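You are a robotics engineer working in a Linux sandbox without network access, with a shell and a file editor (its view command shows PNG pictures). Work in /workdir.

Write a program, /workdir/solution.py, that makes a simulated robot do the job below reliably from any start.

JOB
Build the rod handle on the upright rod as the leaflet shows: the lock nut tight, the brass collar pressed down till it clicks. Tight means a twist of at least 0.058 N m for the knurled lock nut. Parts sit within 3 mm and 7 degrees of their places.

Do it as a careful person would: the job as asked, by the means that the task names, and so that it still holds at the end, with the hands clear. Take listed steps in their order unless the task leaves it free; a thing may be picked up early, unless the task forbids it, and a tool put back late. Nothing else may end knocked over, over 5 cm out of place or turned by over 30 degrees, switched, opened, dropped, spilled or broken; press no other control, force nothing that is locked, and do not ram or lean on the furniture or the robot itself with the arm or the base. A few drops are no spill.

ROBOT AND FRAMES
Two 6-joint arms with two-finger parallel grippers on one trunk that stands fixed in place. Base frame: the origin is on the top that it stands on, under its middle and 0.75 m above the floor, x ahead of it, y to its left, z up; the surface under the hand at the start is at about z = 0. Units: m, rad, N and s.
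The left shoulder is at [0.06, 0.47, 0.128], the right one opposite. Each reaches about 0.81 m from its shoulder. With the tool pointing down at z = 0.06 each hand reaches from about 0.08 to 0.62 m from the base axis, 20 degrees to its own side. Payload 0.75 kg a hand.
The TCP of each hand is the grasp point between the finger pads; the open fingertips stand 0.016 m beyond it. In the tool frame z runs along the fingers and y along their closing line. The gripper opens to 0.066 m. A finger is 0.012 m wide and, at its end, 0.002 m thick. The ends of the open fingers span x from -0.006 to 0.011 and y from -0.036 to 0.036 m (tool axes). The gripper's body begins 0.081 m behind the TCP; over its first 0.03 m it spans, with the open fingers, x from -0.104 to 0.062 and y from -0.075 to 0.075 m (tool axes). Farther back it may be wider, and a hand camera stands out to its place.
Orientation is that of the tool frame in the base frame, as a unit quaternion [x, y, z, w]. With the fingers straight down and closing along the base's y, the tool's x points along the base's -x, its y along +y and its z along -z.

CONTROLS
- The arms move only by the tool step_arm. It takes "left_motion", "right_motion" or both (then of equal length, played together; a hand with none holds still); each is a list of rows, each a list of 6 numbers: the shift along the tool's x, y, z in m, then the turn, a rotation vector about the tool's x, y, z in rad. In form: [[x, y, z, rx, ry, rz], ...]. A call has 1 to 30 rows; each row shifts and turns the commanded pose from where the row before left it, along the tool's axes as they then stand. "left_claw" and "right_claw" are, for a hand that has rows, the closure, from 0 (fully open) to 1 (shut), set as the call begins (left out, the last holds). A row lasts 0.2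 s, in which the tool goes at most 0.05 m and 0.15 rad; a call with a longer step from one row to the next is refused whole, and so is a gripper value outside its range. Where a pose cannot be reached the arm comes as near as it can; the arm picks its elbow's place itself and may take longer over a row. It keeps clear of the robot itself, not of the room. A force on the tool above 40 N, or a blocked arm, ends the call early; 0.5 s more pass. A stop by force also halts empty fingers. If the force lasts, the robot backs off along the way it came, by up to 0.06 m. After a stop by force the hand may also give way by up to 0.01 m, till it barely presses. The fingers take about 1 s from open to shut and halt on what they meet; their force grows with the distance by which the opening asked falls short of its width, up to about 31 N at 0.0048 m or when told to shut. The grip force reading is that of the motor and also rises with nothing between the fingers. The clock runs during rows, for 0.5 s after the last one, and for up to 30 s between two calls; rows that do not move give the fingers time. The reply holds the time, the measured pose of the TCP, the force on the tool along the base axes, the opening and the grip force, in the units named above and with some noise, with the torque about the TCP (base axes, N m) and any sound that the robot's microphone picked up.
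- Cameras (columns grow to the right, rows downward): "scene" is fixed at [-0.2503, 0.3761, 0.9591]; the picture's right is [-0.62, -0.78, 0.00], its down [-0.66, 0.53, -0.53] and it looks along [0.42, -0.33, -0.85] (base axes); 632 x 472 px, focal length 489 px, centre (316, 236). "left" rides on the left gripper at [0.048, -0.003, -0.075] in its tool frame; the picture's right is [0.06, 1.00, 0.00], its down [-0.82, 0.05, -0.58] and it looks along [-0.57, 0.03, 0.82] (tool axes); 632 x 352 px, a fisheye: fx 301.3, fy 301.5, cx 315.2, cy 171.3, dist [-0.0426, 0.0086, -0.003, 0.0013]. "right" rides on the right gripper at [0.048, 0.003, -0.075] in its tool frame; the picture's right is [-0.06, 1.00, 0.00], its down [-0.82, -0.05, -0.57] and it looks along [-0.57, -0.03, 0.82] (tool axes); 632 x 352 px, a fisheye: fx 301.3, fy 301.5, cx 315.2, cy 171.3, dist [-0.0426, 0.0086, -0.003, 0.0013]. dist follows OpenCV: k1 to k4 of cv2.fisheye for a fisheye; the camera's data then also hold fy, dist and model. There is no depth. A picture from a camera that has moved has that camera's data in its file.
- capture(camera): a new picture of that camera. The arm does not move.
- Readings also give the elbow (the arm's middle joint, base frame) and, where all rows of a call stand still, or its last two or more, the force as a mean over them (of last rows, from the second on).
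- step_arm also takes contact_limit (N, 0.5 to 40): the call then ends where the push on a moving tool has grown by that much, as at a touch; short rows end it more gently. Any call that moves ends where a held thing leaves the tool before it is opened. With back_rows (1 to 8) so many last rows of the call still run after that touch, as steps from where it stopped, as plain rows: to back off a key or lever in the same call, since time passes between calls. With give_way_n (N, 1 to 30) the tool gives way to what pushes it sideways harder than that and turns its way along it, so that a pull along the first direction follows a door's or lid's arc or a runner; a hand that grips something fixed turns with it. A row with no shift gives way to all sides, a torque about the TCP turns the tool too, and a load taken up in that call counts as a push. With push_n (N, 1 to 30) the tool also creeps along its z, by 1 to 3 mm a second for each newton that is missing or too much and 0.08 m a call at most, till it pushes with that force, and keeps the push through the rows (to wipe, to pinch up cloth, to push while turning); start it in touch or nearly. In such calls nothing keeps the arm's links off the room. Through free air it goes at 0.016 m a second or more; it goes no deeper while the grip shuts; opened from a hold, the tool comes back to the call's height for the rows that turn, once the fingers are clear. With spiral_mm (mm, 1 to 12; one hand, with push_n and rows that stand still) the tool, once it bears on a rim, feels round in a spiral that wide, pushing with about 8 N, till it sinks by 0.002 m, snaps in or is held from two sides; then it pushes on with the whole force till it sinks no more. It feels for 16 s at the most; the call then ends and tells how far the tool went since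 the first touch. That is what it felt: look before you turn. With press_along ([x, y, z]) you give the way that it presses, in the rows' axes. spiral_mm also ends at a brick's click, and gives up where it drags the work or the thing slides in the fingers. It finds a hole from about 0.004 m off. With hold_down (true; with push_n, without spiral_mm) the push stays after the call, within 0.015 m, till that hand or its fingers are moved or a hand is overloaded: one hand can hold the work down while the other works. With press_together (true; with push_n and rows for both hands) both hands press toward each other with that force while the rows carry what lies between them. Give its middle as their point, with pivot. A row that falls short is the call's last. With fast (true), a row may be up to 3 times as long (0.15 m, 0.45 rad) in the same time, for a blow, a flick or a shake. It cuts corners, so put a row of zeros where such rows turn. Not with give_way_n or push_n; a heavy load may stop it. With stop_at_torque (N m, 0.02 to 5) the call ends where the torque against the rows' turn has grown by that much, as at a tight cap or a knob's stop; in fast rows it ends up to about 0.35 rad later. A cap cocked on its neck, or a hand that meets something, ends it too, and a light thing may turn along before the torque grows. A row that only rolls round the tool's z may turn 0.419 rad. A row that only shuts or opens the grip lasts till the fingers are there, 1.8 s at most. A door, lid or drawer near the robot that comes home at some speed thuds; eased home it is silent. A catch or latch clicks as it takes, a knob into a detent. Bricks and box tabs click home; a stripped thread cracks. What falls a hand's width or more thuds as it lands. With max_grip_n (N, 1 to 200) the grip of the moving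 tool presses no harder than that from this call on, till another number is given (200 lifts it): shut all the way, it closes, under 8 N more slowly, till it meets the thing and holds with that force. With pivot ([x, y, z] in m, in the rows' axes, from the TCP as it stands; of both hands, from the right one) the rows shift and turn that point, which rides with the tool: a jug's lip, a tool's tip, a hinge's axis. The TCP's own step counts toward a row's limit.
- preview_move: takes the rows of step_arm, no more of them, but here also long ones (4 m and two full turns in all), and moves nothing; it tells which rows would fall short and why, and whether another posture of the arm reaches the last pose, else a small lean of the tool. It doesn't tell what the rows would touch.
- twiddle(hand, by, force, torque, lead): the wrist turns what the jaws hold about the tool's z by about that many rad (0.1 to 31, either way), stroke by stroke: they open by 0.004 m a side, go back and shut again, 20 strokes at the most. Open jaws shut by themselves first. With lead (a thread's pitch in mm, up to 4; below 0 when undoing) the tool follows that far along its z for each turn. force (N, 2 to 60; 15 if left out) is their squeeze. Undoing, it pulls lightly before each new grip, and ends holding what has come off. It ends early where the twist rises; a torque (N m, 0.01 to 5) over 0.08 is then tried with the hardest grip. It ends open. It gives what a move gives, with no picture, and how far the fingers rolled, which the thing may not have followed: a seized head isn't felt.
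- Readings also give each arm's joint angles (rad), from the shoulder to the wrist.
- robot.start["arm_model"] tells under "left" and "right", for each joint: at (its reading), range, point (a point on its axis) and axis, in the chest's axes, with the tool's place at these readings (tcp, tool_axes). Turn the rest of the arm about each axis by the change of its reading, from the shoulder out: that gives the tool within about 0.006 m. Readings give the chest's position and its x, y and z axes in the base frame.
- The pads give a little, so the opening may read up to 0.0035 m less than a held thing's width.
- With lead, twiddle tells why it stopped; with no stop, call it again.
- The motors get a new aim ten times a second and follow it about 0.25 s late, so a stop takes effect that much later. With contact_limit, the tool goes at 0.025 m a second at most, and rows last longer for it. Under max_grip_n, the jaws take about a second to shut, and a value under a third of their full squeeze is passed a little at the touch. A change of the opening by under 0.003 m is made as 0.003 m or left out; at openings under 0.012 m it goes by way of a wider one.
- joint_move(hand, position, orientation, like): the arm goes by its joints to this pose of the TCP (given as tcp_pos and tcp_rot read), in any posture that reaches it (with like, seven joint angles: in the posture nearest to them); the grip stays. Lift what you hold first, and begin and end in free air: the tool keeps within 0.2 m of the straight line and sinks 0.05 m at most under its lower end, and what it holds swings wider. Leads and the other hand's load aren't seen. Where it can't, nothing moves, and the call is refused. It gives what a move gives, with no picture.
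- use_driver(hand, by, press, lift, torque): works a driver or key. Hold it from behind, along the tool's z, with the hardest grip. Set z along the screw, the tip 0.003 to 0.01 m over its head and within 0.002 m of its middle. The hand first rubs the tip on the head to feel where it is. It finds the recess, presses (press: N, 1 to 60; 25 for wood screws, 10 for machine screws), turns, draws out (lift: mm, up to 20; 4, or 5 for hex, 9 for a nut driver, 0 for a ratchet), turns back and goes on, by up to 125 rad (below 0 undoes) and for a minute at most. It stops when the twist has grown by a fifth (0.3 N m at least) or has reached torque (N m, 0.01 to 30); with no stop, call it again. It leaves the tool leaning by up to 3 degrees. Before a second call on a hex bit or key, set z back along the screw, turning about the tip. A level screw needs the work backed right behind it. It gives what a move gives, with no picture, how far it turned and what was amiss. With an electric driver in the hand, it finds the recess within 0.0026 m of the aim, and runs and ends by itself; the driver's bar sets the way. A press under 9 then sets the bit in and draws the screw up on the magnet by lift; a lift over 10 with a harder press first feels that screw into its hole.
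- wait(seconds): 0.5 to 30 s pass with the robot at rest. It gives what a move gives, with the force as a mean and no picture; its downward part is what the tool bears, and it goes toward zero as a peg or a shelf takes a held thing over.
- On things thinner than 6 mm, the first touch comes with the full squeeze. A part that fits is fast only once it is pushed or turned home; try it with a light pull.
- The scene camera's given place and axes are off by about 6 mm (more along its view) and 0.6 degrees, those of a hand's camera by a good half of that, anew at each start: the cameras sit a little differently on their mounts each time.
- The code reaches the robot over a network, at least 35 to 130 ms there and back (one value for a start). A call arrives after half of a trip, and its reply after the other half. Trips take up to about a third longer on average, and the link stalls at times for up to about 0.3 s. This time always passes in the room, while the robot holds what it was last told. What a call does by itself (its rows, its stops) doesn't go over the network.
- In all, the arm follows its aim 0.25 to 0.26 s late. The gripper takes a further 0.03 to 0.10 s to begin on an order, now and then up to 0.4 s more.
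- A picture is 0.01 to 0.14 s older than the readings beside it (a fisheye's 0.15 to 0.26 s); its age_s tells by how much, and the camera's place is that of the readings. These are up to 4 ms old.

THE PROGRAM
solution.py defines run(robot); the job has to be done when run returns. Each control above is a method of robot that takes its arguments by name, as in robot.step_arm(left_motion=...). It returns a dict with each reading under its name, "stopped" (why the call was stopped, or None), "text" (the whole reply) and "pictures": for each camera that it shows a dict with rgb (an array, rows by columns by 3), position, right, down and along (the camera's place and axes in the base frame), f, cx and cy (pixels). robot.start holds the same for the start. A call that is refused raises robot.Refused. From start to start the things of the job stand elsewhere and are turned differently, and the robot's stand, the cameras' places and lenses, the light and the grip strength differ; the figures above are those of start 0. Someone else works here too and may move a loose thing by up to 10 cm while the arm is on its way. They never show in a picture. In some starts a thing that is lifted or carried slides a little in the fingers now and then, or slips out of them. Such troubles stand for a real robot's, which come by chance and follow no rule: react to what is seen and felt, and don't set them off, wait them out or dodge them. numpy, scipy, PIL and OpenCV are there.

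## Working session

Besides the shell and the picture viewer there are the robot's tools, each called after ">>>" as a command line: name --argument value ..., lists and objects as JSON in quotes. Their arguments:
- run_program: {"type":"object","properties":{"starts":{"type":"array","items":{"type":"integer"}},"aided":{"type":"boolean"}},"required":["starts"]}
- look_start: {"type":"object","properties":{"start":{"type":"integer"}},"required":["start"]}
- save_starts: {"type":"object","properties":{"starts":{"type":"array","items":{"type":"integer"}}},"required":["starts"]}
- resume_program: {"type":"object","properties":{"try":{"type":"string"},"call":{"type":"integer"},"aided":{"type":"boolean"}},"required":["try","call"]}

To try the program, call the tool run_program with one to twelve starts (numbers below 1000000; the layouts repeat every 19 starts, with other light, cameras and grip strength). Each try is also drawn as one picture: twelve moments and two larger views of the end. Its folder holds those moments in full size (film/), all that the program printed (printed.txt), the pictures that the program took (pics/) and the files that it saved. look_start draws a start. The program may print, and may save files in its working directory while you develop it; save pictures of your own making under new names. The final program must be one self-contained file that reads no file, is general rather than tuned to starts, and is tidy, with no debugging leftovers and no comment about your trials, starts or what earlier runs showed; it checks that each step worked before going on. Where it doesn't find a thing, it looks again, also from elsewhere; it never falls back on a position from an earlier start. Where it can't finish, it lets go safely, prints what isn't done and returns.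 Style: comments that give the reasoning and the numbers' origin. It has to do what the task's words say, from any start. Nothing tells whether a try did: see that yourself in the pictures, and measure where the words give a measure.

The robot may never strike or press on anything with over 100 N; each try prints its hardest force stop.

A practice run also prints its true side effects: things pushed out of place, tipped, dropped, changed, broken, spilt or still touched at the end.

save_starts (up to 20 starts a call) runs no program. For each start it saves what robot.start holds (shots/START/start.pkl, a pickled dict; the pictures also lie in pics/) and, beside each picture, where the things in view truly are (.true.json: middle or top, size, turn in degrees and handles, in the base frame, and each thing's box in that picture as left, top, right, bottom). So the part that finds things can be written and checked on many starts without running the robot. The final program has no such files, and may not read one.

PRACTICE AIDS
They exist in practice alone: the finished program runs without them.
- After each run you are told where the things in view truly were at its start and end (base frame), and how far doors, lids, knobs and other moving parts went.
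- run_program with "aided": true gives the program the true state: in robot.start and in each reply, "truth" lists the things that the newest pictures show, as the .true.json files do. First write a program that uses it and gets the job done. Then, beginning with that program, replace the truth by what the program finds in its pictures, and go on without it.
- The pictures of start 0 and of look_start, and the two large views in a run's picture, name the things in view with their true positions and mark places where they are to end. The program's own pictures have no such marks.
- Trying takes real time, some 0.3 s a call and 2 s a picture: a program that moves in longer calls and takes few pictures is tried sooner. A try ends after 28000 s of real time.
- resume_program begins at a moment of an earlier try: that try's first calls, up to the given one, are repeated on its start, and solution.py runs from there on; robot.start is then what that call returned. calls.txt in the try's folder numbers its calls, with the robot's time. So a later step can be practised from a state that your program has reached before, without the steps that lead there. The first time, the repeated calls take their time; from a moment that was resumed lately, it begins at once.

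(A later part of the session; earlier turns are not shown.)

```bash
cd /workdir && cat src/30_find.py; cat src/50_room.py
```

```text
# ---------------------------------------------------------------------------------------------
# Finding the parts
# ---------------------------------------------------------------------------------------------

def outline_matches(part, view, reach):
    """The part's edge points in free view, their normals, and the nearest edges' pixels and
    strengths."""
    frame = frame_on(part.axis)
    points, tangents = turned_edges(part.shape.profile, part.shape.bore,
                                    (view.pose[0] - part.centre) @ frame,
                                    3 / view.scale_at(part.centre))
    points = part.centre + points @ frame.T
    pixels, normals = view.across(points, tangents @ frame.T)

    def strength(line, half):
        """Only what changes across the model's edge counts, not what changes along it."""
        along = half[..., ::-1] * [1, -1]
        change = [norm(sample(view.image, line + d) - sample(view.image, line - d))
                  for d in (half, along)]
        brightness = sample(view.image, line).mean((1, 2))[:, None] + 25
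        return np.maximum(change[0] - 0.7 * change[1], 0) / brightness

    found, strengths = view.nearest_edges(pixels, normals, reach, strength)
    seen = view.sees(pixels)
    return points[seen], normals[seen], found[seen], strengths[seen]


PART_EDGE = 0.05  # relative change per pixel; the grain stays below this


def fit_part(guess, views, reaches, spread=(0.004, 0.004, 0.004, 0.2)):
    """Moves a part till its outline lies on the pictures' edges. `spread` tells how far the
    guess may be off along x, y and z and in its turn. The score is the outline's share found."""
    part, spread = guess, np.repeat(spread, [1, 1, 1, 3])
    for reach in reaches if views else ():
        matches = [outline_matches(part, view, reach) for view in views]
        normals, found, strengths = (np.concatenate([m[i] for m in matches]) for i in (1, 2, 3))
        good = strengths > PART_EDGE
        if good.sum() < 8:
            return Part(guess.kind, guess.centre, guess.axis)

        def pixels_of(step):
            turn = rotation(step[3:])
            return np.vstack([view.project((m[0] - part.centre) @ turn.T + part.centre + step[:3])
                              for view, m in zip(views, matches)])[good]

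        so_far = np.r_[part.centre - guess.centre, np.cross(guess.axis, part.axis)]
        step = fit_step(pixels_of, found[good], normals[good], reach / 4,
                        lambda s: 3 * (so_far + s) / spread)[0]
        miss = ((pixels_of(step) - found[good]) * normals[good]).sum(1)
        part = Part(part.kind, part.centre + step[:3], rotation(step[3:]) @ part.axis,
                    np.exp(-(miss / 0.9) ** 2).sum() / len(good))
    return part


def find_leaflet(views):
    """The middle of the leaflet's foot and the way that it leans back, or None. Its white sheet
    is found first by its lower edge, then by its side edges."""
    def brighter(inside, outside):
        total = count = 0
        for view in views:
            a, b, grey = view.project(inside), view.project(outside), view.log().mean(2)
            seen = view.sees(a) & view.sees(b)
            total += (np.clip(sample(grey, a) - sample(grey, b), -0.25, 0.25) * seen).sum(1)
            count += seen.sum(1)
        return total / (count + 20)

    turn, x, y = (a.ravel() for a in np.meshgrid(np.radians(np.arange(-24, 24.1, 0.75)),
                                                 np.arange(0.13, 0.36, 0.0015), (-0.22, 0.22)))
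    back, along = np.moveaxis(about(2, turn)[:, None, :, :2], -1, 0)
    line = np.c_[x, y, 0 * x][:, None] + along * np.c_[np.linspace(-0.12, 0.12, 17)]
    fit = brighter(line + 0.002 * back, line - 0.002 * back) * ~over(line, BOARD, 0.008).any(1)
    i = fit.argmax()
    if fit[i] < 0.1:  # the sheet's edge scores about 0.2
        return None
    back, along = back[i, 0], along[i, 0]
    feet = line[i, 8] + along * np.c_[np.arange(-0.2, 0.2, 0.001)]
    rise = (UP + back * np.tan(LEAFLET_LEAN)) * np.c_[np.linspace(0.005, 0.12, 32)]
    outward = along * np.c_[[1, -1] * 16]
    sides = feet[:, None] + rise + outward * LEAFLET_WIDTH / 2
    foot = feet[brighter(sides - 0.003 * outward, sides + 0.003 * outward).argmax()]
    return foot - 0.004 * back, back  # its card stands out that much before the edge seen


# Colours as logarithms against the grey table: brightness, red over green, green over blue.
# Each has its mean and its spread over many lights and angles; the metal ones glint.
COLOURS = {'rubber': ((-0.95, 0.01, -0.06), (0.25, 0.04, 0.04)),
           'pale': ((0.05, 0.12, 0.26), (0.35, 0.13, 0.11)),
           'dark': ((-0.60, 0.57, 0.22), (0.30, 0.08, 0.08)),
           'seat': ((-1.15, 0.10, -0.06), (0.35, 0.12, 0.07)),
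           'hood': ((-0.15, -0.06, -0.10), (0.50, 0.06, 0.07)),
           'nut': ((-0.50, -0.58, -0.44), (0.55, 0.19, 0.22)),
           'cone': ((0.05, 0.12, 0.26), (0.35, 0.13, 0.11)),
           'collar': ((-0.25, 0.10, 0.34), (0.40, 0.13, 0.22))}
BOARD_TO_TABLE = np.array([0.81, 0.57, 0.27])  # the same in red, green and blue


def mark_things(view, room):
    """Gives the view `colour` (as above) and `thing`: 1 where a pixel differs from the bare
    table, board or stand, -1 where it does not, and 0 where that cannot be told."""
    pixels = np.indices(view.free.shape)[::-1].transpose(1, 2, 0)
    table, board, stand = (view.on_plane(pixels, z) for z in (0, BOARD[2], STAND[2]))
    free = view.free.copy()
    for peg in PEGS:
        free[view.silhouette(peg.rims())] = 0
    for z in np.arange(STAND[2], min(ROD_TOP, view.pose[0][2] - 0.04), 0.02):
        radius = 0.017 if z < room.top else ROD_RADIUS + 0.001
        if (UP * z - view.pose[0]) @ view.pose[1][:, 2] > 0:
            rim = circle(UP * z, radius)
            free[view.silhouette(np.r_[rim, rim + UP * 0.02])] = 0
    past_stand = ~over(stand, STAND, 0.002) & ~over(board, STAND, 0.002)
    sight = np.linspace(table[2::4, 2::4], view.pose[0], 14)
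    on_table = cv2.resize(room.to_furniture(sight).min(0), free.shape[::-1]) > 0.004
    on_table &= (table[..., 0] > -0.225) & (norm(table) < 0.6)  # it ends 0.235 m behind the rod
    grounds = [past_stand & on_table & ~over(board, BOARD) & ~over(table, BOARD, 0.001),
               past_stand & over(board, BOARD), over(stand, STAND)]
    grounds = [cv2.erode(ground * free, np.ones((5, 5))) > 0 for ground in grounds]
    log = view.log()
    excess, known = np.zeros_like(log), np.zeros_like(free)
    for ground in grounds:
        if ground.sum() > 300:
            excess[ground], known[ground] = log[ground] - np.median(log[ground], 0), 1

    def size(d):
        """Shadows change the brightness far more than the hue."""
        return np.hypot(d.mean(2) / 0.33, norm(d - d.mean(2, keepdims=True)) / 0.13)

    odd = size(excess)
    for _ in range(3):  # takes soft shadows out: they are smooth over about 12 mm
        weight = (known * np.exp(-odd ** 2))[..., None]
        smooth = cv2.GaussianBlur(np.dstack([excess * weight, weight]), (0, 0),
                                  0.012 * view.focal[0] / view.pose[0][2])
        beyond = excess - smooth[..., :3] / (smooth[..., 3:] + 1e-4)
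        odd = size(beyond)
    # A blurred edge lies where the difference has about half its size.
    thing = odd > np.maximum(1.2, 0.45 * cv2.dilate(odd, np.ones((5, 5))))
    # Cork in the sun may wash out to white: its hue is lost, and it is brighter than it shows.
    washed_out = view.image[..., :2].min(2) > 238
    thing |= washed_out & (beyond.mean(2) > 0.05)
    # The steel hood on the table may stand out by its edges alone.
    sharp = log - cv2.GaussianBlur(log, (0, 0), 3)
    edges = np.min([np.hypot(*[norm(g) for g in np.gradient(image, axis=(0, 1))])
                    for image in (log, sharp)], axis=0) > PART_EDGE
    outlines = ndimage.binary_closing((thing | edges) & known, iterations=2)
    closed = ndimage.binary_fill_holes(outlines)
    thing |= ndimage.binary_dilation(ndimage.binary_erosion(closed, iterations=6), iterations=4)
    view.thing = (np.where(thing, 1, -1) * known).astype(np.float32)
    white = np.median(np.r_[log[grounds[0]], log[grounds[1]] + BOARD_TO_TABLE], 0)
    view.colour = np.float16((log - white) @ [[1 / 3, 1, 0], [1 / 3, -1, 1], [1 / 3, 0, -1]])
    view.colour[washed_out, 1:] = np.nan


def resting_axes(kind, place):
    """The ways in which a part may rest there: on an end, leaning on a plate's edge, or lying."""
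    axes = [UP]
    for plate in (BOARD, STAND):
        beyond = abs(place[:2]) - plate[:2]
        if abs(beyond.max()) < 0.02:
            outward = np.eye(3)[beyond.argmax()] * np.sign(place)
            axes += [UP * np.cos(tilt) + outward * np.sin(tilt) for tilt in (0.4, 0.65)]
    turns = np.arange(0, np.pi, np.pi / (12 if kind == 'seat' else 6))
    axes += list(about(2, turns)[..., 0])
    return axes if SHAPES[kind].reversible else axes + [-axis for axis in axes]


def best_cover(kind, axis, place, views):
    """Shifts a resting part about the place till it covers the most pixels of things."""
    rims = Part(kind, 0 * UP, axis).rims()
    span = np.linspace(-1, 1, 13) * (0.03 if kind == 'seat' else 0.012)
    centres = place * [1, 1, 0] + np.stack(np.meshgrid(span, span, 0), -1).reshape(-1, 3)
    centres[:, 2] = (ground_height(centres[:, None] + rims) - rims[:, 2]).max(1)
    cover = 0
    for view in views:
        middle = centres[len(centres) // 2]
        inside = np.argwhere(view.silhouette(middle + rims))[:, ::-1] - view.project(middle)
        if len(inside):
            some = inside[np.linspace(0, len(inside) - 1, 250).astype(int)]
            cover += sample(view.thing, view.project(centres)[:, None] + some).mean(1) * len(inside)
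    return Part(kind, centres[np.argmax(cover)], axis, np.max(cover))


def likeness(part, views):
    """How well a fitted part explains the pictures: by its outline on edges, by things inside
    and bare ground round it, and by its colour. True parts get 1.2 to 1.8, shadows less."""
    inside, rim, colours = [], [], []
    for view in views:
        mask = view.silhouette(part.rims())
        wider = view.silhouette(part.rims(), int(0.004 * view.scale_at(part.centre)) + 1)
        inside.append(view.thing[mask])
        rim.append(view.thing[wider & ~mask])
        near_end = part.axis * np.sign((view.pose[0] - part.centre) @ part.axis)
        mouth = circle(part.centre + near_end * part.shape.height / 2, part.shape.bore, part.axis)
        colours.append(view.colour[mask & ~view.silhouette(mouth) & (view.thing != 0)])
    inside, rim, colours = (np.concatenate(a) for a in (inside, rim, colours))
    if len(colours) < 40:
        return -1.0
    overlap = (inside > 0).sum() / ((inside != 0).sum() + (rim > 0).sum() + (inside == 0).sum() / 5)
    mean, spread = COLOURS[part.kind]
    strange = norm(np.median(np.nan_to_num(colours - mean), 0) / spread)
    upright = abs(part.axis[2]) if part.shape.reversible else part.axis[2]
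    unusual = upright < (-0.5 if part.kind == 'seat' else 0.5)
    return part.score + overlap - 0.15 * max(strange - 1.5, 0) - 0.12 * unusual


def recognise(place, views, kinds):
    """The part that best explains the thing seen at the place, with its likeness as score."""
    ring = circle(place, 0.02)
    worth = [view.sees(view.project(ring)).mean() ** 2 * view.scale_at(place) for view in views]
    views = [views[i] for i in np.argsort(worth)[::-1][:4] if worth[i] > 0.4 * max(worth)]
    guesses = []
    for kind in kinds:
        covers = [best_cover(kind, axis, place, views) for axis in resting_axes(kind, place)]
        # A cone's silhouette is round in any pose, so the usual poses are always kept.
        guesses += [cover for cover in covers if cover.axis[2] > 0.5]
        guesses += sorted((c for c in covers if c not in guesses), key=lambda c: -c.score)[:3]
    most = max(guess.score for guess in guesses)

    def fitted(guess):
        """Most parts stand level, so a tilt has to fit clearly better to be believed."""
        parts = []
        for tilt, bonus in ((0.2, 0), (1e-4, 0.05))[:1 + int(abs(guess.axis[2]))]:
            parts.append(fit_part(guess, views, (6, 4, 3, 2, 2), (0.004, 0.004, 0.002, tilt)))
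            parts[-1].score = likeness(parts[-1], views) + bonus
        return max(parts, key=lambda part: part.score)

    guesses = [Part(g.kind, g.centre, g.axis) for g in guesses if g.score > 0.4 * max(most, 1)]
    fits = sorted(((fitted(guess), guess) for guess in guesses if likeness(guess, views) > 0.25),
                  key=lambda pair: -pair[0].score)
    parts = [Part(kinds[0], place, UP, -1.0)] + [part for part, _ in fits]
    # Shadows draw the guesses some millimetres aside, so a middling fit is tried from beside them.
    if fits and 0.9 < fits[0][0].score < 1.45:
        parts += [fitted(Part(guess.kind, centre, guess.axis))
                  for _, guess in fits[:8] for centre in circle(guess.centre, 0.004)[::6]]
    return max(parts, key=lambda part: part.score)


def find_parts(views, kinds, middle, half_sizes):
    """The parts within a rectangle, in views whose things are marked."""
    x, y = (middle[i] + np.arange(-half_sizes[i], half_sizes[i], 0.002) for i in (0, 1))
    places = np.stack(np.meshgrid(x, y, 0.0), -1)[:, :, 0]
    places[..., 2] = ground_height(places) + 0.008
    pixels = [np.float32(view.project(places)) for view in views]
    tried, parts = np.zeros(places.shape[:2], bool), []
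    while True:
        votes = np.array([sample(view.thing, p) for view, p in zip(views, pixels)])
        share = (ndimage.gaussian_filter(np.maximum(votes, 0).sum(0), 3)
                 / (ndimage.gaussian_filter(abs(votes).sum(0), 3) + 0.25)) * ~tried
        if share.max() < 0.4:  # the collar, the smallest part, reaches about 0.6
            return parts
        place = places[np.unravel_index(share.argmax(), share.shape)]
        tried |= norm(places - place) < 0.012
        part = recognise(place, views, kinds)
        if part.score > 1.15:
            parts.append(part)
            for view in views:
                view.thing[view.silhouette(part.rims(), 2)] = 0

# ---------------------------------------------------------------------------------------------
# Keeping clear of things
# ---------------------------------------------------------------------------------------------

# The hand as balls (x, y, z, radius) in its own frame, from the task's extents and side views.
HAND_BALLS = np.array(
    [(0.052, 0, -0.079, 0.013), (0.03, 0, -0.088, 0.012)]  # camera and its stalk
    + [(x, y, -0.093, 0.02) for x in (-0.016, 0.016) for y in (-0.06, -0.03, 0, 0.03, 0.06)]
    + [(x, y, z, 0.016) for x, z in ((-0.092, -0.104), (-0.09, -0.117), (-0.06, -0.13))
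       for y in (-0.013, 0.013)]  # its long back
    + [(0, 0, -0.13, 0.036), (0, 0, -0.165, 0.036), (0, 0, -0.2, 0.042)])
# A finger likewise, with y counted outward from its gripping face.
FINGER_BALLS = np.array(
    [(x, 0.001, 0.0145, 0.0015) for x in (-0.001, 0.007)]
    + [(x, 0.002, 0.005, 0.003) for x in (-0.001, 0.008)]
    + [(x, 0.003, -0.008, 0.005) for x in (-0.002, 0.010)]
    + [(x, 0.005, -0.025, 0.008) for x in (-0.003, 0.012)]
    + [(x, 0.008, -0.05, 0.013) for x in (-0.005, 0.018)] + [(0.003, 0.008, -0.07, 0.018)])
# Parts of the robot as upright cylinders (radius, height), from the scene pictures.
TRUNK, ARM_BASE = ((0.055, 0.11), (0.035, 2)), ((0.11, 0.015), (0.065, 0.17))
# What the robot itself keeps a hand out of round them (mapped with preview_move, to 15 mm).
TRUNK_ZONE, BASE_ZONE = ((0.05, 0.11), (0.03, 2)), ((0.108, 0.09), (0.07, 0.17))
TRAVEL_GAP = 0.025  # a travelling hand strays up to 1.5 cm from its way


def finger_balls(*openings):
    return np.vstack([np.c_[finger_points(FINGER_BALLS[:, :3], opening, side), FINGER_BALLS[:, 3]]
                      for side in (-1, 1) for opening in openings])


def to_upright(points, centre, radius, top):
    """Distance to a cylinder that stands on the table."""
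    aside, above = norm(points[..., :2] - centre[:2]) - radius, points[..., 2] - top
    return np.where((aside > 0) & (above > 0), np.hypot(aside, above), np.maximum(aside, above))


def to_segment(points, a, b):
    t = np.clip(((points - a) * (b - a)).sum(-1) / ((b - a) ** 2).sum(-1), 0, 1)
    return norm(points - a - t[..., None] * (b - a))


def leeway(arm, q):
    """For each posture, how far the hand is from where the robot refuses to go for fear of meeting
    itself. The robot judges that by its own readings, not by where the hand truly is."""
    tcp, axes = arm.chain(q)[:2]
    balls = np.r_[HAND_BALLS, finger_balls(0.044)]
    points = tcp[:, None] + balls[:, :3] @ axes.transpose(0, 2, 1)
    gaps = [to_upright(points, centre, *size) - balls[:, 3]
            for centre, zone in ((0 * UP, TRUNK_ZONE), (arm.shoulder, BASE_ZONE)) for size in zone]
    return np.min(gaps, axis=(0, 2))


def lift(arm, by):
    """Raises the hand. Where the robot refuses that, it goes away from its body as well."""
    position, axes = arm.hand()
    try:
        arm.glide((position + by, axes), 0.01)
    except Trouble:
        ways = [arm.solve((place, axes)) for place in circle(position + by, 0.03)]
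        ways = np.array([q for q in ways if q is not None])
        if leeway(arm, arm.joints[None])[0] > TRAVEL_GAP or not len(ways):
            raise
        arm.follow([ways[leeway(arm, ways).argmax()]])


class Room:
    """What is known to stand about, and ways round it."""

    def __init__(self, base):
        self.base = base
        self.loose = []          # parts that lie about
        self.top = FLANGE_TOP    # of what is on the rod
        # The middle of the leaflet's foot and the way that it leans back. Till it is found, it
        # is taken to stand right behind the board.
        self.leaflet = (np.array([BOARD[0] + 0.02, -0.2, 0]), np.array([1.0, 0, 0]))

    def from_base(self, points):
        return points @ self.base[1].T + self.base[0]

    def to_furniture(self, points):
        """Distance to the leaflet, the trunk and the arms' bases."""
        gaps = [to_leaflet(points, self.leaflet)]
        gaps += [to_upright(points, self.base[0], *size) for size in TRUNK]
        for side in (-1, 1):
            shoulder = self.from_base(SHOULDER * [1, side, 1])
            gaps += [to_upright(points, shoulder, *size) for size in ARM_BASE]
        return np.min(gaps, axis=0)

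    def gaps(self, arm, q, balls, spare=None):
        """For each posture, how far the balls (in the hand's frame) keep from the ground, and how
        far from all else but the part `spare`."""
        position, axes = arm.hand(q)
        points = position[:, None] + balls[:, :3] @ axes.transpose(0, 2, 1)
        ground = [points[..., 2]]
        for plate in (BOARD, STAND):
            beyond = abs(points) - plate
            ground.append(norm(np.maximum(beyond, 0)) + np.minimum(beyond.max(-1), 0))
        shoulder, elbow = self.from_base(arm.shoulder), self.from_base(arm.chain(q)[2])
        others = [self.to_furniture(points), to_upright(points, 0 * UP, ROD_RADIUS, ROD_TOP),
                  to_upright(points, 0 * UP, 0.016, self.top),
                  to_segment(points, shoulder, elbow[:, None]) - 0.035]
        for part in self.loose + PEGS:
            if part is not spare:
                local = abs((points - part.centre) @ frame_on(part.axis))
                others.append(to_upright(local, 0 * UP, part.shape.radius, part.shape.height / 2))
        return [(np.min(gaps, axis=0) - balls[:, 3]).min(1) for gaps in (ground, others)]

    def body_gap(self, arm, q, ground_counts=1.0):
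        """The least gap round the forearm and the hand, without its fingers, in each posture.
        The wrist also keeps off the first joint's axis, where that joint cannot be steered."""
        elbow, wrist = map(self.from_base, arm.chain(q)[2:])
        forearm = np.linspace(wrist, elbow, 9)
        gaps = np.minimum(self.to_furniture(forearm), to_upright(forearm, 0 * UP, 0.016, ROD_TOP))
        off_axis = norm((arm.chain(q)[3] - arm.shoulder)[:, :2]) - 0.08
        ground, others = self.gaps(arm, q, HAND_BALLS)
        return np.min([ground * ground_counts, others, gaps.min(0) - 0.04, off_axis], axis=0)

    def clearance(self, arm, q, opening):
        """The least gap round the whole arm and what it holds, in each posture."""
        balls = finger_balls(opening)
        if arm.held:
            balls = np.r_[balls, [np.r_[arm.held.centre + arm.held.axis * 0.7 * h, r]
                                  for h, r in arm.held.shape.profile]]
        return np.min([*self.gaps(arm, q, balls), self.body_gap(arm, q), leeway(arm, q)], axis=0)

    def route(self, arm, goal):
        """Postures to pass on the way to the goal: the shortest free way over a few raised and
        some random ones, testing a leg only when it is needed."""
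        nodes = [arm.joints, goal]
        for position, axes in (arm.hand(), arm.hand(goal)):
            nodes += [arm.solve((position + UP * rise, axes)) for rise in (0.04, 0.08, 0.14, 0.22)]
        chance = np.random.default_rng(0)
        for t in chance.uniform(size=120):
            q = nodes[0] + t * (goal - nodes[0]) + chance.normal(size=6) * chance.uniform(0.1, 0.5)
            nodes.append(np.clip(q, JOINT_LOW, JOINT_HIGH))
        nodes = np.array([q for q in nodes if q is not None])
        gaps = self.clearance(arm, nodes, arm.opening)
        keep = (gaps > TRAVEL_GAP) & (arm.hand(nodes)[0][:, 2] < 0.42) | (np.arange(len(nodes)) < 2)
        nodes, gaps = nodes[keep], gaps[keep]
        lengths = norm((nodes[:, None] - nodes) * LEVERS) + 0.02
        while True:
            total, before = dijkstra(lengths, indices=0, return_predecessors=True)
            if np.isinf(total[1]):
                raise Trouble('there is no free way')
            path = [1]
            while path[0]:
                path.insert(0, before[path[0]])
            for a, b in zip(path, path[1:]):
                t = np.linspace(0, 1, int(lengths[a, b] / 0.008) + 2)
                gap = self.clearance(arm, nodes[a] + np.outer(t, nodes[b] - nodes[a]), arm.opening)
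                # Near a tight end of the way, the gap need only widen away from that end.
                needed = np.minimum(gaps[a] + 0.15 * t * lengths[a, b],
                                    gaps[b] + 0.15 * (1 - t) * lengths[a, b]) - 0.004
                if np.any(gap < np.minimum(needed, TRAVEL_GAP)):
                    lengths[a, b] = lengths[b, a] = 0
                    break
            else:
                return nodes[path]

    def travel(self, arm, goal, **options):
        """Takes the arm to the posture, round everything."""
        corners = self.route(arm, goal)
        way = []
        for a, b in zip(corners, corners[1:]):
            # A first small step takes up the joints' play before the leg begins.
            way += [a + (b - a) * 0.02, b]
        arm.follow(way, **options)
        if 0.025 < norm((arm.joints - goal) * LEVERS) < 0.08:
            arm.follow([goal])
        if norm(arm.hand()[0] - arm.hand(goal)[0]) > 0.03:
            raise Trouble('the arm did not arrive')


LEAFLET_WIDTH, LEAFLET_HEIGHT, LEAFLET_LEAN = 0.42, 0.265, np.radians(22)


def to_leaflet(points, leaflet):
    """Distance to the wedge that the standing leaflet fills."""
    foot, back = leaflet
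    d = points - foot
    return np.max([d @ (UP * np.sin(LEAFLET_LEAN) - back * np.cos(LEAFLET_LEAN)),
                   abs(d @ np.cross(UP, back)) - LEAFLET_WIDTH / 2,
                   d[..., 2] - LEAFLET_HEIGHT], axis=0)
```

```bash
cd /workdir && cat src/40_arm.py
```

```text
# ---------------------------------------------------------------------------------------------
# The arms
# ---------------------------------------------------------------------------------------------

# Link lengths from robot.start['arm_model'].
SHOULDER = np.array([0.06, 0.47, 0.128])
UPPER_ARM, FOREARM, WRIST_TO_TCP = np.array([0.0595, 0.0, 0.30]), 0.30, 0.20
# The joints' ranges less a margin. The elbow stays bent, since a stretched arm reads its friction
# as a large force, and the wrist bends to one side only, which keeps it off its singularity.
JOINT_LOW = np.array([-2.6, -1.6, 0.55, -2.93, 0.2, -2.93])
JOINT_HIGH = np.array([2.6, 1.15, 3.02, 2.93, 2.12, 2.93])
FULL_OPENING = 0.066
# The cameras' nominal mounts (task text): position and rotation vector in the tool frame.
MOUNTS = {'left': ([0.048, -0.0029, -0.0746], [-0.4902, -0.4610, 1.4598]),
          'right': ([0.048, 0.0029, -0.0746], [-0.4688, -0.4979, 1.5747])}
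CAMERA_DIP = np.radians(35)  # how far it looks in toward the fingers
# Friction: half of the way that a joint's command goes on reversing before the joint follows.
PLAY = np.array([3.5, 15.0, 10.0, 4.0, 4.5, 3.0]) / 1000
STIFFNESS = np.array([600, 220, 400, 75, 85, 17])  # N m for a rad that a joint lags its command
LEVERS = np.array([0.45, 0.45, 0.4, 0.2, 0.2, 0.1])  # about how far the hand goes for a rad
# Expected size of what the calibration finds: the joints' zeros, their sag per metre of
# overhang, the base's place, and the camera's place and turn on its mount.
ERROR_SPREAD = np.repeat([0.04, 0.02, 0.015, 0.002, 0.004, 0.006], [6, 6, 2, 1, 3, 3])


class Arm:
    """One arm: its kinematics, its calibration and its moves. Poses are those of the fingers."""

    def __init__(self, robot, name, base):
        self.robot, self.name, self.base = robot, name, base
        self.side = 1 if name == 'left' else -1
        self.shoulder = SHOULDER * [1, self.side, 1]
        self.mount = (np.array(MOUNTS[name][0]), rotation(MOUNTS[name][1]))
        self.camera_on_hand = self.mount
        self.errors = np.zeros(len(ERROR_SPREAD))
        self.sightings = []  # (joints, camera position, camera axes, weight)
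        self.touch_up = (np.zeros(3), np.eye(3))  # what the last picture adds to the model
        self.slack = np.zeros(6)  # where each joint's command stands within its play
        self.strain = np.zeros(6)  # how far beyond that it lags, since this was last cleared
        self.held = None  # the part in the fingers, in the hand's frame
        self.heard = ''
        self.aim = self.lead = np.zeros(6)  # the joints' commands, and those less the readings
        self.read(robot.start)
        self._begin_anew()

    # Kinematics -------------------------------------------------------------------------------

    def chain(self, q):
        """TCP, tool axes, elbow and wrist in the base frame, for one or many postures."""
        q, mirror = np.moveaxis(q, -1, 0), -self.side
        axes = about(2, mirror * q[0]) @ about(1, q[1])
        elbow = self.shoulder + axes @ UPPER_ARM
        axes = axes @ about(1, q[2])
        wrist = elbow + axes[..., 2] * FOREARM
        axes = axes @ about(2, mirror * q[3]) @ about(1, q[4]) @ about(2, mirror * q[5])
        return wrist + axes[..., 2] * WRIST_TO_TCP, axes, elbow, wrist

    def jacobian(self, q):
        """The TCP's shift and turn (rows) for a rad of each joint (columns)."""
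        tcp, axes = self.chain(q + np.eye(7, 6) * 1e-6)[:2]
        return np.c_[tcp[:6] - tcp[6], rotation_vector(axes[:6] @ axes[6].T)].T / 1e-6

    def unchain(self, tcp, axes):
        """The inverse of chain; out of reach, the elbow comes out stretched."""
        mirror, upper = -self.side, norm(UPPER_ARM)
        crook = np.arctan2(UPPER_ARM[0], UPPER_ARM[2])
        w = tcp - axes[:, 2] * WRIST_TO_TCP - self.shoulder
        cosine = (w @ w - upper ** 2 - FOREARM ** 2) / (2 * upper * FOREARM)
        bend = np.arccos(np.clip(cosine, -1, 1))
        heading = np.arctan2(w[1], w[0])
        pitch = (np.arctan2(norm(w[:2]), w[2])
                 - np.arctan2(FOREARM * np.sin(bend), upper + FOREARM * np.cos(bend)))
        m = (about(2, heading) @ about(1, pitch + bend)).T @ axes
        return np.array([mirror * heading, pitch - crook, bend + crook,
                         mirror * np.arctan2(m[1, 2], m[0, 2]), np.arccos(np.clip(m[2, 2], -1, 1)),
                         mirror * np.arctan2(m[2, 1], -m[2, 0])])

    @staticmethod
    def _misreading(q, errors):
        """How far the joints truly are from their readings: a zero error and a sag."""
        forearm = q[..., 1] + q[..., 2]
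        s, c = np.sin(forearm), np.cos(forearm)
        s3, c3, s4, c4 = np.sin(q[..., 3]), np.cos(q[..., 3]), np.sin(q[..., 4]), np.cos(q[..., 4])
        elbow = FOREARM * s + WRIST_TO_TCP / 3 * (s * c4 + c * s4 * c3)
        overhang = np.stack([0 * s, 0.45 * np.sin(q[..., 1] + 0.2) + elbow, elbow,
                             -WRIST_TO_TCP * s * s4 * s3, WRIST_TO_TCP * (c * s4 + s * c4 * c3),
                             0 * s], -1)
        return errors[:6] + errors[6:12] * overhang

    def camera_model(self, q, errors):
        tcp, axes = self.chain(q + self._misreading(q, errors))[:2]
        position, turn = nudged(self.mount, errors[15:])
        return ((tcp + axes @ position) @ self.base[1].T + self.base[0] + errors[12:15],
                self.base[1] @ axes @ turn)

    def hand(self, q=None):
        """The hand's true pose now, or at the given joint readings."""
        position, axes = compose(self.camera_model(self.joints if q is None else q, self.errors),
                                 inverse(self.camera_on_hand))
        return position @ self.touch_up[1].T + self.touch_up[0], self.touch_up[1] @ axes

    def solve(self, pose):
        """The joint readings at which the hand truly has this pose, or None."""
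        base = compose(self.touch_up, (self.base[0] + self.errors[12:15], self.base[1]))
        camera = compose(inverse(base), compose(pose, self.camera_on_hand))
        q = true = self.unchain(*compose(camera, inverse(nudged(self.mount, self.errors[15:]))))
        for _ in range(2):
            q = true - self._misreading(q, self.errors)
        return q if np.all(q > JOINT_LOW) and np.all(q < JOINT_HIGH) else None

    def line(self, start, end, step):
        """Postures along the straight way between two poses, or None."""
        turn = rotation_vector(end[1] @ start[1].T)
        count = int(max(norm(end[0] - start[0]) / step, norm(turn) / 0.08)) + 1
        way = [self.solve(nudged(start, np.r_[end[0] - start[0], turn] * t))
               for t in np.arange(1, count + 1) / count]
        if any(q is None for q in way) or np.any(abs(np.diff(way, axis=0)) > 1):
            return None
        return np.array(way)

    # Seeing -----------------------------------------------------------------------------------

    def look(self, bare_from):
        """Takes a picture, locates it on the bench and improves the arm's model with it."""
        picture = self.snap()
        if not self.sightings:
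            first = self.robot.start['pictures'][self.name]
            self.camera_on_hand = locate_on_hand([View(p, self.mount) for p in (picture, first)],
                                                 self.opening)
        doubt = max(0.015 / (1 + len(self.sightings)), 0.0015)
        view = View(picture, self.camera_model(self.joints, self.errors))
        hand = compose(view.pose, inverse(self.camera_on_hand))
        for corners in (FINGER_BLADE, FINGER_KNUCKLE):
            for side in (-1, 1):
                finger = finger_points(corners, self.opening, side) @ hand[1].T + hand[0]
                view.free[view.silhouette(finger, 3)] = 0
        rows, columns = np.indices(view.free.shape)
        view.free[np.hypot(columns - view.middle[0], rows - view.middle[1]) > 305] = 0  # lens rim
        unblocked = view.free.copy()
        if self.held:
            view.free[view.silhouette(self.held.moved(hand).rims(), 6)] = 0
        for _ in range(max(3 - len(self.sightings), 1)):  # a poor guess holds a single fit back
            information, view.matches = locate_camera(view, doubt, bare_from)
        view.free = unblocked
        if view.matches > 40:
            # The model itself is good to about 0.5 mm and 1.5 mrad.
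            spread = (np.linalg.inv(information + np.eye(6))
                      + np.diag(np.repeat([0.0005, 0.0015], 3) ** 2))
            weight = np.linalg.cholesky(np.linalg.inv(spread)).T
            self.sightings.append((self.joints, *view.pose, weight))
            self._calibrate()
        self.touch_up = compose(view.pose, inverse(self.camera_model(self.joints, self.errors)))
        return view

    def snap(self):
        self.read(self.robot.wait(seconds=0.5))  # pictures are up to 0.26 s old
        return self.robot.capture(camera=self.name)['pictures'][self.name]

    def _calibrate(self):
        q, positions, axes, weights = (np.array(column) for column in zip(*self.sightings))

        def residuals(errors):
            position, turn = self.camera_model(q, errors)
            miss = np.c_[position - positions, rotation_vector(turn @ axes.transpose(0, 2, 1))]
            return np.r_[(weights @ miss[..., None]).ravel(), errors / ERROR_SPREAD]

        self.errors = least_squares(residuals, self.errors, x_scale=ERROR_SPREAD, loss='soft_l1',
                                    f_scale=2, max_nfev=25).x

    # Moving -----------------------------------------------------------------------------------

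    def read(self, reply):
        """Takes the readings in. The joint angles are rounded to 0.1 degrees, so they are
        refined with the TCP's position (good to 0.05 mm) and its turn (1.2 mrad)."""
        q = np.delete(reply[self.name + '_joint angles'], 2)  # the third is a placeholder
        tcp, axes = self.chain(q)[:2]
        turn = Rotation.from_quat(reply[self.name + '_tcp_rot']).as_matrix() @ axes.T
        weight = 0.0006 / np.repeat([0.00005, 0.0012], 3)
        slope = self.jacobian(q) * weight[:, None]
        miss = np.r_[reply[self.name + '_tcp_pos'] - tcp, rotation_vector(turn)] * weight
        self.joints = q + np.linalg.solve(slope.T @ slope + np.eye(6), slope.T @ miss)
        # Given time, the joints creep on through their play.
        self.slack = np.clip(self.slack + self.aim - self.joints - self.lead, -PLAY, PLAY)
        self.lead = self.aim - self.joints
        self.opening = reply[self.name + '_opening']
        self.reply = reply
        self.heard += ' '.join(line for line in reply['text'].splitlines() if 'heard' in line)

    def send(self, aims, **options):
        """Commands these joint aims, one a row, or more rows where one would be too long."""
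        rows = []
        for aim in aims:
            count = 0
            while True:
                count += 1
                tcp, axes = self.chain(np.linspace(self.aim, aim, count + 1))[:2]
                back = axes[:-1].transpose(0, 2, 1)
                shifts = (back @ np.diff(tcp, axis=0)[..., None])[..., 0]
                turns = rotation_vector(back @ axes[1:])
                if norm(shifts).max() < 0.045 and norm(turns).max() < 0.145:
                    break
            rows += np.c_[shifts, turns].tolist()
            self.aim = aim
        for i in range(0, len(rows), 30):
            stopped = self._step(rows[i:i + 30], **options)
            if stopped:
                raise Trouble(stopped)

    def _step(self, rows, **options):
        """Plays the rows. Returns why they ended early, if they did; the command then goes on
        from where the arm stands."""
        try:
            self.read(self.robot.step_arm(**{self.name + '_motion': rows}, **options))
            short = 'out of reach' in self.reply['text']
            stopped = self.reply['stopped'] or ('a move fell short' if short else None)
        except self.robot.Refused as refusal:
            stopped = f'a move was refused: {refusal}'
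        if stopped:
            self._begin_anew()
        return stopped

    def _begin_anew(self):
        self.aim, self.lead, self.slack = self.joints, np.zeros(6), np.zeros(6)

    def follow(self, way, **options):
        """Goes through the postures, taking up each joint's play where it reverses."""
        aims, aim, last, slack = [], self.aim, self.joints, self.slack
        for q in way:
            wanted = np.where(abs(q - last) > 3e-4, np.sign(q - last) * PLAY, slack)
            aim = aim + (q - last) + (wanted - slack)
            aims.append(aim)
            last, slack = q, wanted
        self.send(aims, **options)
        behind = slack + last - self.joints
        self.slack = np.clip(behind, -PLAY, PLAY)
        self.strain += behind - self.slack

    def glide(self, pose, step=0.015, **options):
        """Goes straight to the pose, `step` a row."""
        way = self.line(self.hand(), pose, step)
        if way is None:
            raise Trouble('a straight move is out of reach')
        self.follow(way, **options)

    def shift(self, by, step=0.015, **options):
        position, axes = self.hand()
        self.glide((position + by, axes), step, **options)

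    def carried(self):
        """The held part as it stands in the room."""
        return self.held.moved(self.hand())

    def settle(self, pose, point, within, tries=8):
        """Brings a point of the hand to where the pose has it, `within` (x, y, z). The last
        millimetres are left to the joints with little friction, at the cost of a slight turn.
        If the hand bears on something, it eases off. Returns the distance that is left."""
        goal = pose[0] + pose[1] @ point

        def miss(q):
            position, axes = self.hand(q)
            return np.r_[(position + axes @ point - goal) / within,
                         rotation_vector(axes @ pose[1].T) / 0.02]

        self.strain[:] = 0
        for _ in range(tries):
            now = miss(self.joints)
            if abs(now[:3]).max() < 1 and abs(now[3:]).max() < 2:
                break
            slope = np.array([miss(self.joints + e) - now for e in np.eye(6) * 1e-5]).T / 1e-5
            step = -np.linalg.solve(slope.T @ slope + np.diag((PLAY / 1.2e-4) ** 2), slope.T @ now)
            step[abs(step) < PLAY / 8] = 0
            self.follow([self.joints + step * min(0.8, 0.005 / norm(now[:3] * within))])
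            if norm(self.jacobian(self.joints)[:3] @ self.strain) > 0.0035:  # about 8 N
                self.send([self.aim - self.strain])
                break
        return norm(miss(self.joints)[:3] * within)

    def roll(self, by, step, **options):
        """Turns the wrist about the tool's z, `step` a row. Returns why it stopped, if it did."""
        count = int(np.ceil(abs(by) / step - 1e-9)) or 1
        self.aim = self.aim - np.eye(6)[5] * self.side * by
        return self._step([[0, 0, 0, 0, 0, by / count]] * count, **options)

    def leaning_on(self, point, force):
        """How far the command has to lie beyond the joints for a point (in the room) of the
        blocked hand to press with this force."""
        shift, turn = self.base[1] @ self.jacobian(self.joints).reshape(2, 3, 6)
        bend = (force @ shift + np.cross(point - self.hand()[0], force) @ turn) / STIFFNESS
        return bend + np.clip(2 * bend, -PLAY, PLAY)

    def claw(self, opening):
        return {self.name + '_claw': float(np.clip(1 - opening / FULL_OPENING, 0, 1))}

    def grip(self, opening, **options):
        """Sets the fingers and waits for them: about 1 s, and up to 0.5 s till they begin."""
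        self.send([self.aim] * 5, **self.claw(opening), **options)
```

```bash
cd /workdir && sed -n 1,300p src/60_job.py
```

```text
# ---------------------------------------------------------------------------------------------
# The job
# ---------------------------------------------------------------------------------------------

PARKED = np.array([0.0, -0.5, 1.75, 0.0, 1.88, 0.0])  # high, ahead of the arm's own shoulder
LOOKOUT = np.array([1.3, -0.4, 1.65, 0.0, 2.0, 0.0])  # as high, facing the middle of the table
OPEN_VIEW = np.radians(8)  # the fingers leave most free this far above the camera's axis
TIGHT = 0.058              # N m, from the task
ROOM_TO_GRIP = 0.014       # how much wider than a part the fingers open
# How far the hand may lean from a part's axis (degrees), how far the fingertips then reach past
# that axis, and the drawback. At 45 degrees the rod passes 9 mm before the camera and the hand's
# back clears the ground by 7 mm; 42 degrees halve the one to double the other.
LEANS = ((45, 0.002, 0), (42, 0.001, 1.8), (60, 0.004, 0.75), (75, 0.006, 1.5), (90, 0.007, 2.25),
         (100, 0.007, 2.75))
# What the left camera looks at (x, y) to cover its half of the bench, and the hand's heading.
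SURVEY = ((0.03, 0.07, -3.1), (0.03, 0.19, -3.2), (0.03, 0.31, -3.3), (0.15, 0.19, -2.2),
          (0.13, 0.05, -2.0), (0.02, 0.17, -2.0), (-0.11, 0.22, -2.2), (-0.10, 0.08, -2.2))
WIDE_SURVEY = ((0.28, 0.05, -1.5), (0.28, 0.25, -1.5), (0.2, 0.42, -2.0), (0.05, 0.42, -2.6),
               (-0.15, 0.3, -2.9), (-0.15, 0.15, -2.9), (0.0, 0.05, -1.6), (0.06, 0.0, -2.6))


def final_feet():
    """The height of each part's foot in the finished handle. The hood rests on the seat's
    shoulder and the nut on the hood; all else is stacked end to end."""
    feet, top = [], FLANGE_TOP
    for kind in ORDER:
        on_seat = {'hood': 0.038, 'nut': SHAPES['hood'].height}.get(kind)
        feet.append(feet[-1] + on_seat if on_seat else top)
        top = max(top, feet[-1] + SHAPES[kind].height)
    return feet


@dataclass
class Grasp:
    worth: float
    arm: Arm
    pose: tuple
    rise: np.ndarray  # the way up from it that keeps the part between the fingers
    width: float


class Job:
    def __init__(self, robot):
        self.robot = robot
        nowhere = (np.zeros(3), np.eye(3))
        self.arms = [Arm(robot, name, nowhere) for name in ('left', 'right')]
        self.room = Room(nowhere)
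        self.out = set()  # the arms that are not parked
        self.tried = []  # the poses of the grasps tried on the part that is now under way
        self.taken_from = None  # the hand's pose as it took that part

    # Getting about ----------------------------------------------------------------------------

    def go(self, arm, posture, opening=None):
        """Travels with one arm, the other one out of the way."""
        if posture is None:
            raise Trouble('a pose is out of reach')
        for other in self.out - {arm}:
            self.room.travel(other, PARKED)
        self.out = {arm}
        self.room.travel(arm, posture, **({} if opening is None else arm.claw(opening)))

    def viewpoint(self, arm, target, distance, heading, slant):
        """A free posture from which the camera sees the target, near to the view asked."""
        for farther in (0, 0.05, 0.1):
            for turn in (0, 0.3, -0.3, 0.6, -0.6, 1.0, -1.0, 1.5, -1.5):
                for more in (0, 0.25, -0.25):
                    ray = leaning(heading + turn, slant + more)[:, 2] * (distance + farther)
                    axes = leaning(heading + turn, slant + more + CAMERA_DIP - OPEN_VIEW)
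                    q = arm.solve((target - ray - axes @ arm.camera_on_hand[0], axes))
                    if (q is not None and q[4] > 0.6 and abs(q[3]) < 2.2  # a steady wrist
                            and self.room.clearance(arm, q[None], FULL_OPENING)[0] > 0.03):
                        return q
        return None

    def look_at(self, arm, target, distance, heading, slant=0.2):
        q = self.viewpoint(arm, np.array(target, float), distance, heading, slant)
        if q is None:
            return []
        self.go(arm, q, FULL_OPENING)
        return [arm.look(self.room.top)]

    # Finding things ---------------------------------------------------------------------------

    def begin(self):
        """Raises the arms and finds the bench in a scene picture. While an arm hides it, the arms
        turn, one at a time, and their own cameras look as well."""
        def from_scene():
            return find_bench(self.robot.capture(camera='scene')['pictures']['scene'])

        for arm in self.arms:
            arm.follow([arm.joints - [0, 0.3, 0.1, 0, 0, 0], PARKED], **arm.claw(FULL_OPENING))
        sights = [find_bench(self.robot.start['pictures']['scene']), from_scene()]
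        for arm in self.arms:
            if all(clearness < 1.4 for clearness, _ in sights):
                arm.follow([LOOKOUT])
                sights += [find_bench(arm.snap()), from_scene()]
                arm.follow([PARKED])
        clearness, bench = max(sights, key=lambda sight: sight[0])
        if clearness < 0.8:
            raise Trouble('the rod stand is not to be seen')
        self.room.base = self.arms[0].base = self.arms[1].base = inverse(bench)

    def look_round(self):
        """Finds the leaflet and the parts. The same pictures calibrate both arms."""
        views = self.survey(SURVEY)
        self.room.base = (np.mean([arm.base[0] + arm.errors[12:15] for arm in self.arms], axis=0),
                          self.room.base[1])
        self.room.leaflet = find_leaflet(views) or self.room.leaflet
        self.take_stock(views)

    def survey(self, stations):
        views = []
        for arm in self.arms:
            views += self.look_at(arm, (0, 0, 0), 0.42, -arm.side * 1.9, 0.3)
            for x, y, heading in stations:
                views += self.look_at(arm, (x, arm.side * y, 0), 0.29, arm.side * heading)
        return views

    def take_stock(self, views, middle=(0.08, 0), half_sizes=(0.31, 0.52)):
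        """Brings the list of loose parts up to date with the views. Returns those seen."""
        for view in views:
            mark_things(view, self.room)
        gone = [part for part in self.room.loose if sum(
            view.thing[view.silhouette(part.rims())].sum() for view in views) < -100]
        found = find_parts(views, sorted(set(ORDER)), middle, half_sizes)
        self.room.loose = found + [part for part in self.room.loose if part not in gone and all(
            norm(part.centre - other.centre) > 0.016 for other in found)]
        return found

    def single_out(self, kind):
        """A loose part of this kind, just seen from close by. One that has been moved is sought
        round its last place, then all over the bench, and then beyond it."""
        surveys = [SURVEY, WIDE_SURVEY]
        for _ in range(8):
            known = [part for part in self.room.loose if part.kind == kind]
            if not known:
                if not surveys:
                    break
                self.take_stock(self.survey(surveys.pop(0)))
                continue
            known = [part for part in known if part.score > 1.3] or known  # doubtful ones last
            grasp, part = max(((self.plan(part), part) for part in known),
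                              key=lambda pair: pair[0].worth if pair[0] else -np.inf)
            arm = grasp.arm if grasp else self.arms[int(part.centre[1] < 0)]
            for distance, half_size in ((0.16 + part.shape.height / 2, 0.05), (0.3, 0.14)):
                views = [view for heading in (-1.7, -3.2) for view in
                         self.look_at(arm, part.centre, distance, arm.side * heading, 0.4)]
                found = self.take_stock(views, part.centre, (half_size, half_size))
                for seen in found:
                    if seen.kind == kind and norm(seen.centre - part.centre) < 0.025:
                        return seen
            if part in self.room.loose:
                self.room.loose.remove(part)
        raise Trouble(f'no {SHAPES[kind].name} is to be seen')

    # Taking a part ----------------------------------------------------------------------------

    def plan(self, part):
        """The best grasp of a part, or None. The fingers close across its axis."""
        # The seat is taken by its barrel or its thread, a ring as low as can be.
        levels = (0.021, 0.045) if part.kind == 'seat' else (0.002, 0.0035, 0.005)
        ends = (1, -1) if part.shape.reversible else (1,)
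        options = []
        for end, (lean, past, drawback), (rank, level), heading, arm in product(
                ends, LEANS, enumerate(levels), np.radians(np.arange(0, 360, 15)), self.arms):
            frame = frame_on(end * part.axis) @ about(2, heading)
            axes = frame @ leaning(0, np.radians(lean))
            level -= part.shape.height / 2
            pose = (part.centre + frame @ [past, 0, level] - axes @ FINGER_TIP_LOW, axes)
            q = arm.solve(pose) if axes[2, 2] < -0.6 else None
            if q is not None:
                # Best is a level closing line, a posture far from the joints' limits and near
                # those in which the arm was calibrated, and a grasp unlike any that has failed.
                worth = (-1.5 * rank - drawback - 4 * abs(axes[2, 1])
                         - 15 * max(0.2 - np.minimum(q - JOINT_LOW, JOINT_HIGH - q).min(), 0)
                         - 0.7 * abs(q[2:] - [1.7, 0.4, 1.2, 1.6]).sum()
                         - 3 * sum(norm(pose[0] - place) < 0.02 and axes[:, 2] @ turn[:, 2] > 0.95
                                   for place, turn in self.tried))
                options.append(Grasp(worth, arm, pose, unit(UP - axes[2, 1] * axes[:, 1]),
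                                     2 * np.interp(level, *part.shape.profile.T)))
        best = None
        for grasp in sorted(options, key=lambda grasp: -grasp.worth):
            if best and grasp.worth < best.worth:
                break
            arm, (position, axes) = grasp.arm, grasp.pose
            way = arm.line((position + grasp.rise * 0.06, axes), grasp.pose, 0.016)
            if way is None:
                continue
            fingers = finger_balls(*(grasp.width + np.linspace(0, ROOM_TO_GRIP, 3)))
            ground, others = self.room.gaps(arm, way, fingers, spare=part)
            # Enough is 1.7 mm under the fingertips and 5 mm beside them, 7 mm under the hand and
            # 12 mm round it.
            gap = min(ground.min() / 0.0017, others.min() / 0.005,
                      self.room.body_gap(arm, way, ground_counts=12 / 7).min() / 0.012, 1)
            # A command leads the hand by up to 1 cm, so 25 mm of leeway are safe.
            grasp.worth -= 10 * (1 - gap) + 300 * max(0.025 - leeway(arm, way).min(), 0)
            if gap > 0.25 and (best is None or grasp.worth > best.worth):
                best = grasp
        return best

    def take(self, part):
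        """Picks the part up, looking at it twice more on the way. Returns the arm."""
        grasp = self.plan(part)
        if grasp is None:
            raise Trouble(f'the {part.shape.name} lies where the fingers cannot get at it')
        arm, (position, axes) = grasp.arm, grasp.pose
        self.tried.append(grasp.pose)
        self.go(arm, arm.solve((position + grasp.rise * 0.045, axes)), grasp.width + ROOM_TO_GRIP)
        seen, tip = part, np.array(FINGER_TIP_LOW)
        for above, within in ((0.018, (0.0015, 0.0015, 0.003)), (0, (0.0012, 0.0012, 0.0008))):
            seen = fit_part(seen, [arm.look(self.room.top)], (8, 5, 3, 2),
                            (0.002, 0.002, 0.0003, 0.003))
            if seen.score < 0.25:
                raise Trouble(f'the {part.shape.name} is no longer where it was')
            pose = (position + seen.centre - part.centre + grasp.rise * above, axes)
            arm.glide((pose[0] + grasp.rise * 0.001, axes), 0.006)
            missed_by = arm.settle(pose, tip, np.array(within))
        if missed_by > 0.005:
            raise Trouble(f'the fingers did not get round the {part.shape.name}')
        arm.grip(0)
        if abs(arm.opening - grasp.width + 0.0015) > 0.0035:  # the pads give up to 3.5 mm
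            raise Trouble(f'the fingers did not close on the {part.shape.name}')
        self.room.loose = [other for other in self.room.loose if other is not part]
        self.taken_from = arm.hand()
        held = seen.moved(inverse(arm.hand()))
        # The flat pads centre the part and set its axis square to their closing line.
        arm.held = Part(part.kind, held.centre * [1, 0, 1], unit(held.axis * [1, 0, 1]))
        if part.shape.reversible and held.axis[0] < 0:
            arm.held.axis *= -1
        if norm(part.centre[:2]) < 0.01:  # it is on the rod
            arm.shift(UP * (ROD_TOP + 0.03 - part.foot[2]), 0.01)
        else:
            lift(arm, grasp.rise * 0.045)
        self.measure(arm)
        return arm

    def measure(self, arm):
        """Looks how the part sits in the fingers now, for it may have slid. Returns how far its
        foot has moved."""
        if arm.opening < 0.012:
            raise Trouble(f'the {arm.held.shape.name} has slipped out')
        view = arm.look(self.room.top)
        known = arm.carried()
        best = fit_part(known, [view], (12, 8, 5, 3, 2, 2), (0.003, 0.003, 0.001, 0.005))
        turned = fit_part(best, [view], (4, 3, 2, 2))
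        # Seen nearly along the axis, a rim is easily taken for the other one, 1.3 mm beside it.
        if (norm(turned.axis - best.axis) * best.shape.height > 0.0016
                and turned.score > best.score + 0.04):
            best = turned
        if best.score < 0.5:  # a good fit scores 0.6 to 0.9
            closing = arm.hand()[1][:, 1]
            for turn, shift in product((0, -0.3, 0.3, -0.6, 0.6), (0, -0.005, 0.005)):
                guess = Part(known.kind, known.centre + np.cross(closing, known.axis) * shift,
                             rotation(closing * turn) @ known.axis)
                other = fit_part(guess, [view], (12, 8, 5, 3, 2, 2))
                best = other if other.score > best.score + 0.08 else best
        if best.score < 0.25:
            raise Trouble(f'the {known.shape.name} is not to be seen in the fingers')
        arm.held = best.moved(inverse(arm.hand()))
        return norm(best.foot - known.foot)

    # Threading --------------------------------------------------------------------------------

    @staticmethod
    def upright(arm, heading, foot):
        """The hand's pose in which the held part stands upright with its foot there."""
        lean = np.arctan2(arm.held.axis[0], -arm.held.axis[2])
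        axes = leaning(heading, lean)
        axes = swing(axes @ arm.held.axis, UP) @ axes
        return foot - axes @ arm.held.foot, axes

    def rod_heading(self, arm):
        """A heading in which the hand can bring its part over the rod. Along the board the camera
        sees the most of it, and slightly toward the trunk the wrist is well bent."""
        for turn in (0, 0.25, -0.25, 0.5, -0.5, 0.8, -0.8, 1.2, -1.2):
            heading = -arm.side * (1.92 + turn)
            way = arm.line(*(self.upright(arm, heading, UP * (ROD_TOP + z)) for z in (0.04, -0.05)),
                           0.01)
            if way is not None and self.room.body_gap(arm, way).min() > 0.004:
                return heading
        raise Trouble('the part cannot be brought over the rod as it is held')

    def slip_over(self, arm, heading, mouth, depth):
        """Lowers the held part over an end (a point) by the depth. It goes in short steps, each
        steered anew, since the arm drifts by millimetres on a longer one. Where the part
        catches, it is lifted, measured and tried again slightly to one side."""
        for aside in [0 * UP] * 2 + list(circle(0 * UP, 0.0008)[::6]):
            target = mouth + aside
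            arm.glide(self.upright(arm, heading, target + UP * 0.006), 0.008)
            arm.settle(self.upright(arm, heading, target + UP * 0.003), arm.held.foot,
                       np.array([0.0007, 0.0007, 0.002]))
            free, lag = (arm.aim, arm.slack), 0.0
            foot = arm.carried().foot
            # The arm gives about 2 N a mm: 6 mm of lag is a clear but gentle touch.
            while foot[2] > mouth[2] - depth + 0.001 and lag < 0.006:
                step = np.r_[np.clip(0.7 * (target - foot)[:2], -0.0008, 0.0008), -0.0025]
                arm.glide(self.upright(arm, heading, foot + step))
```

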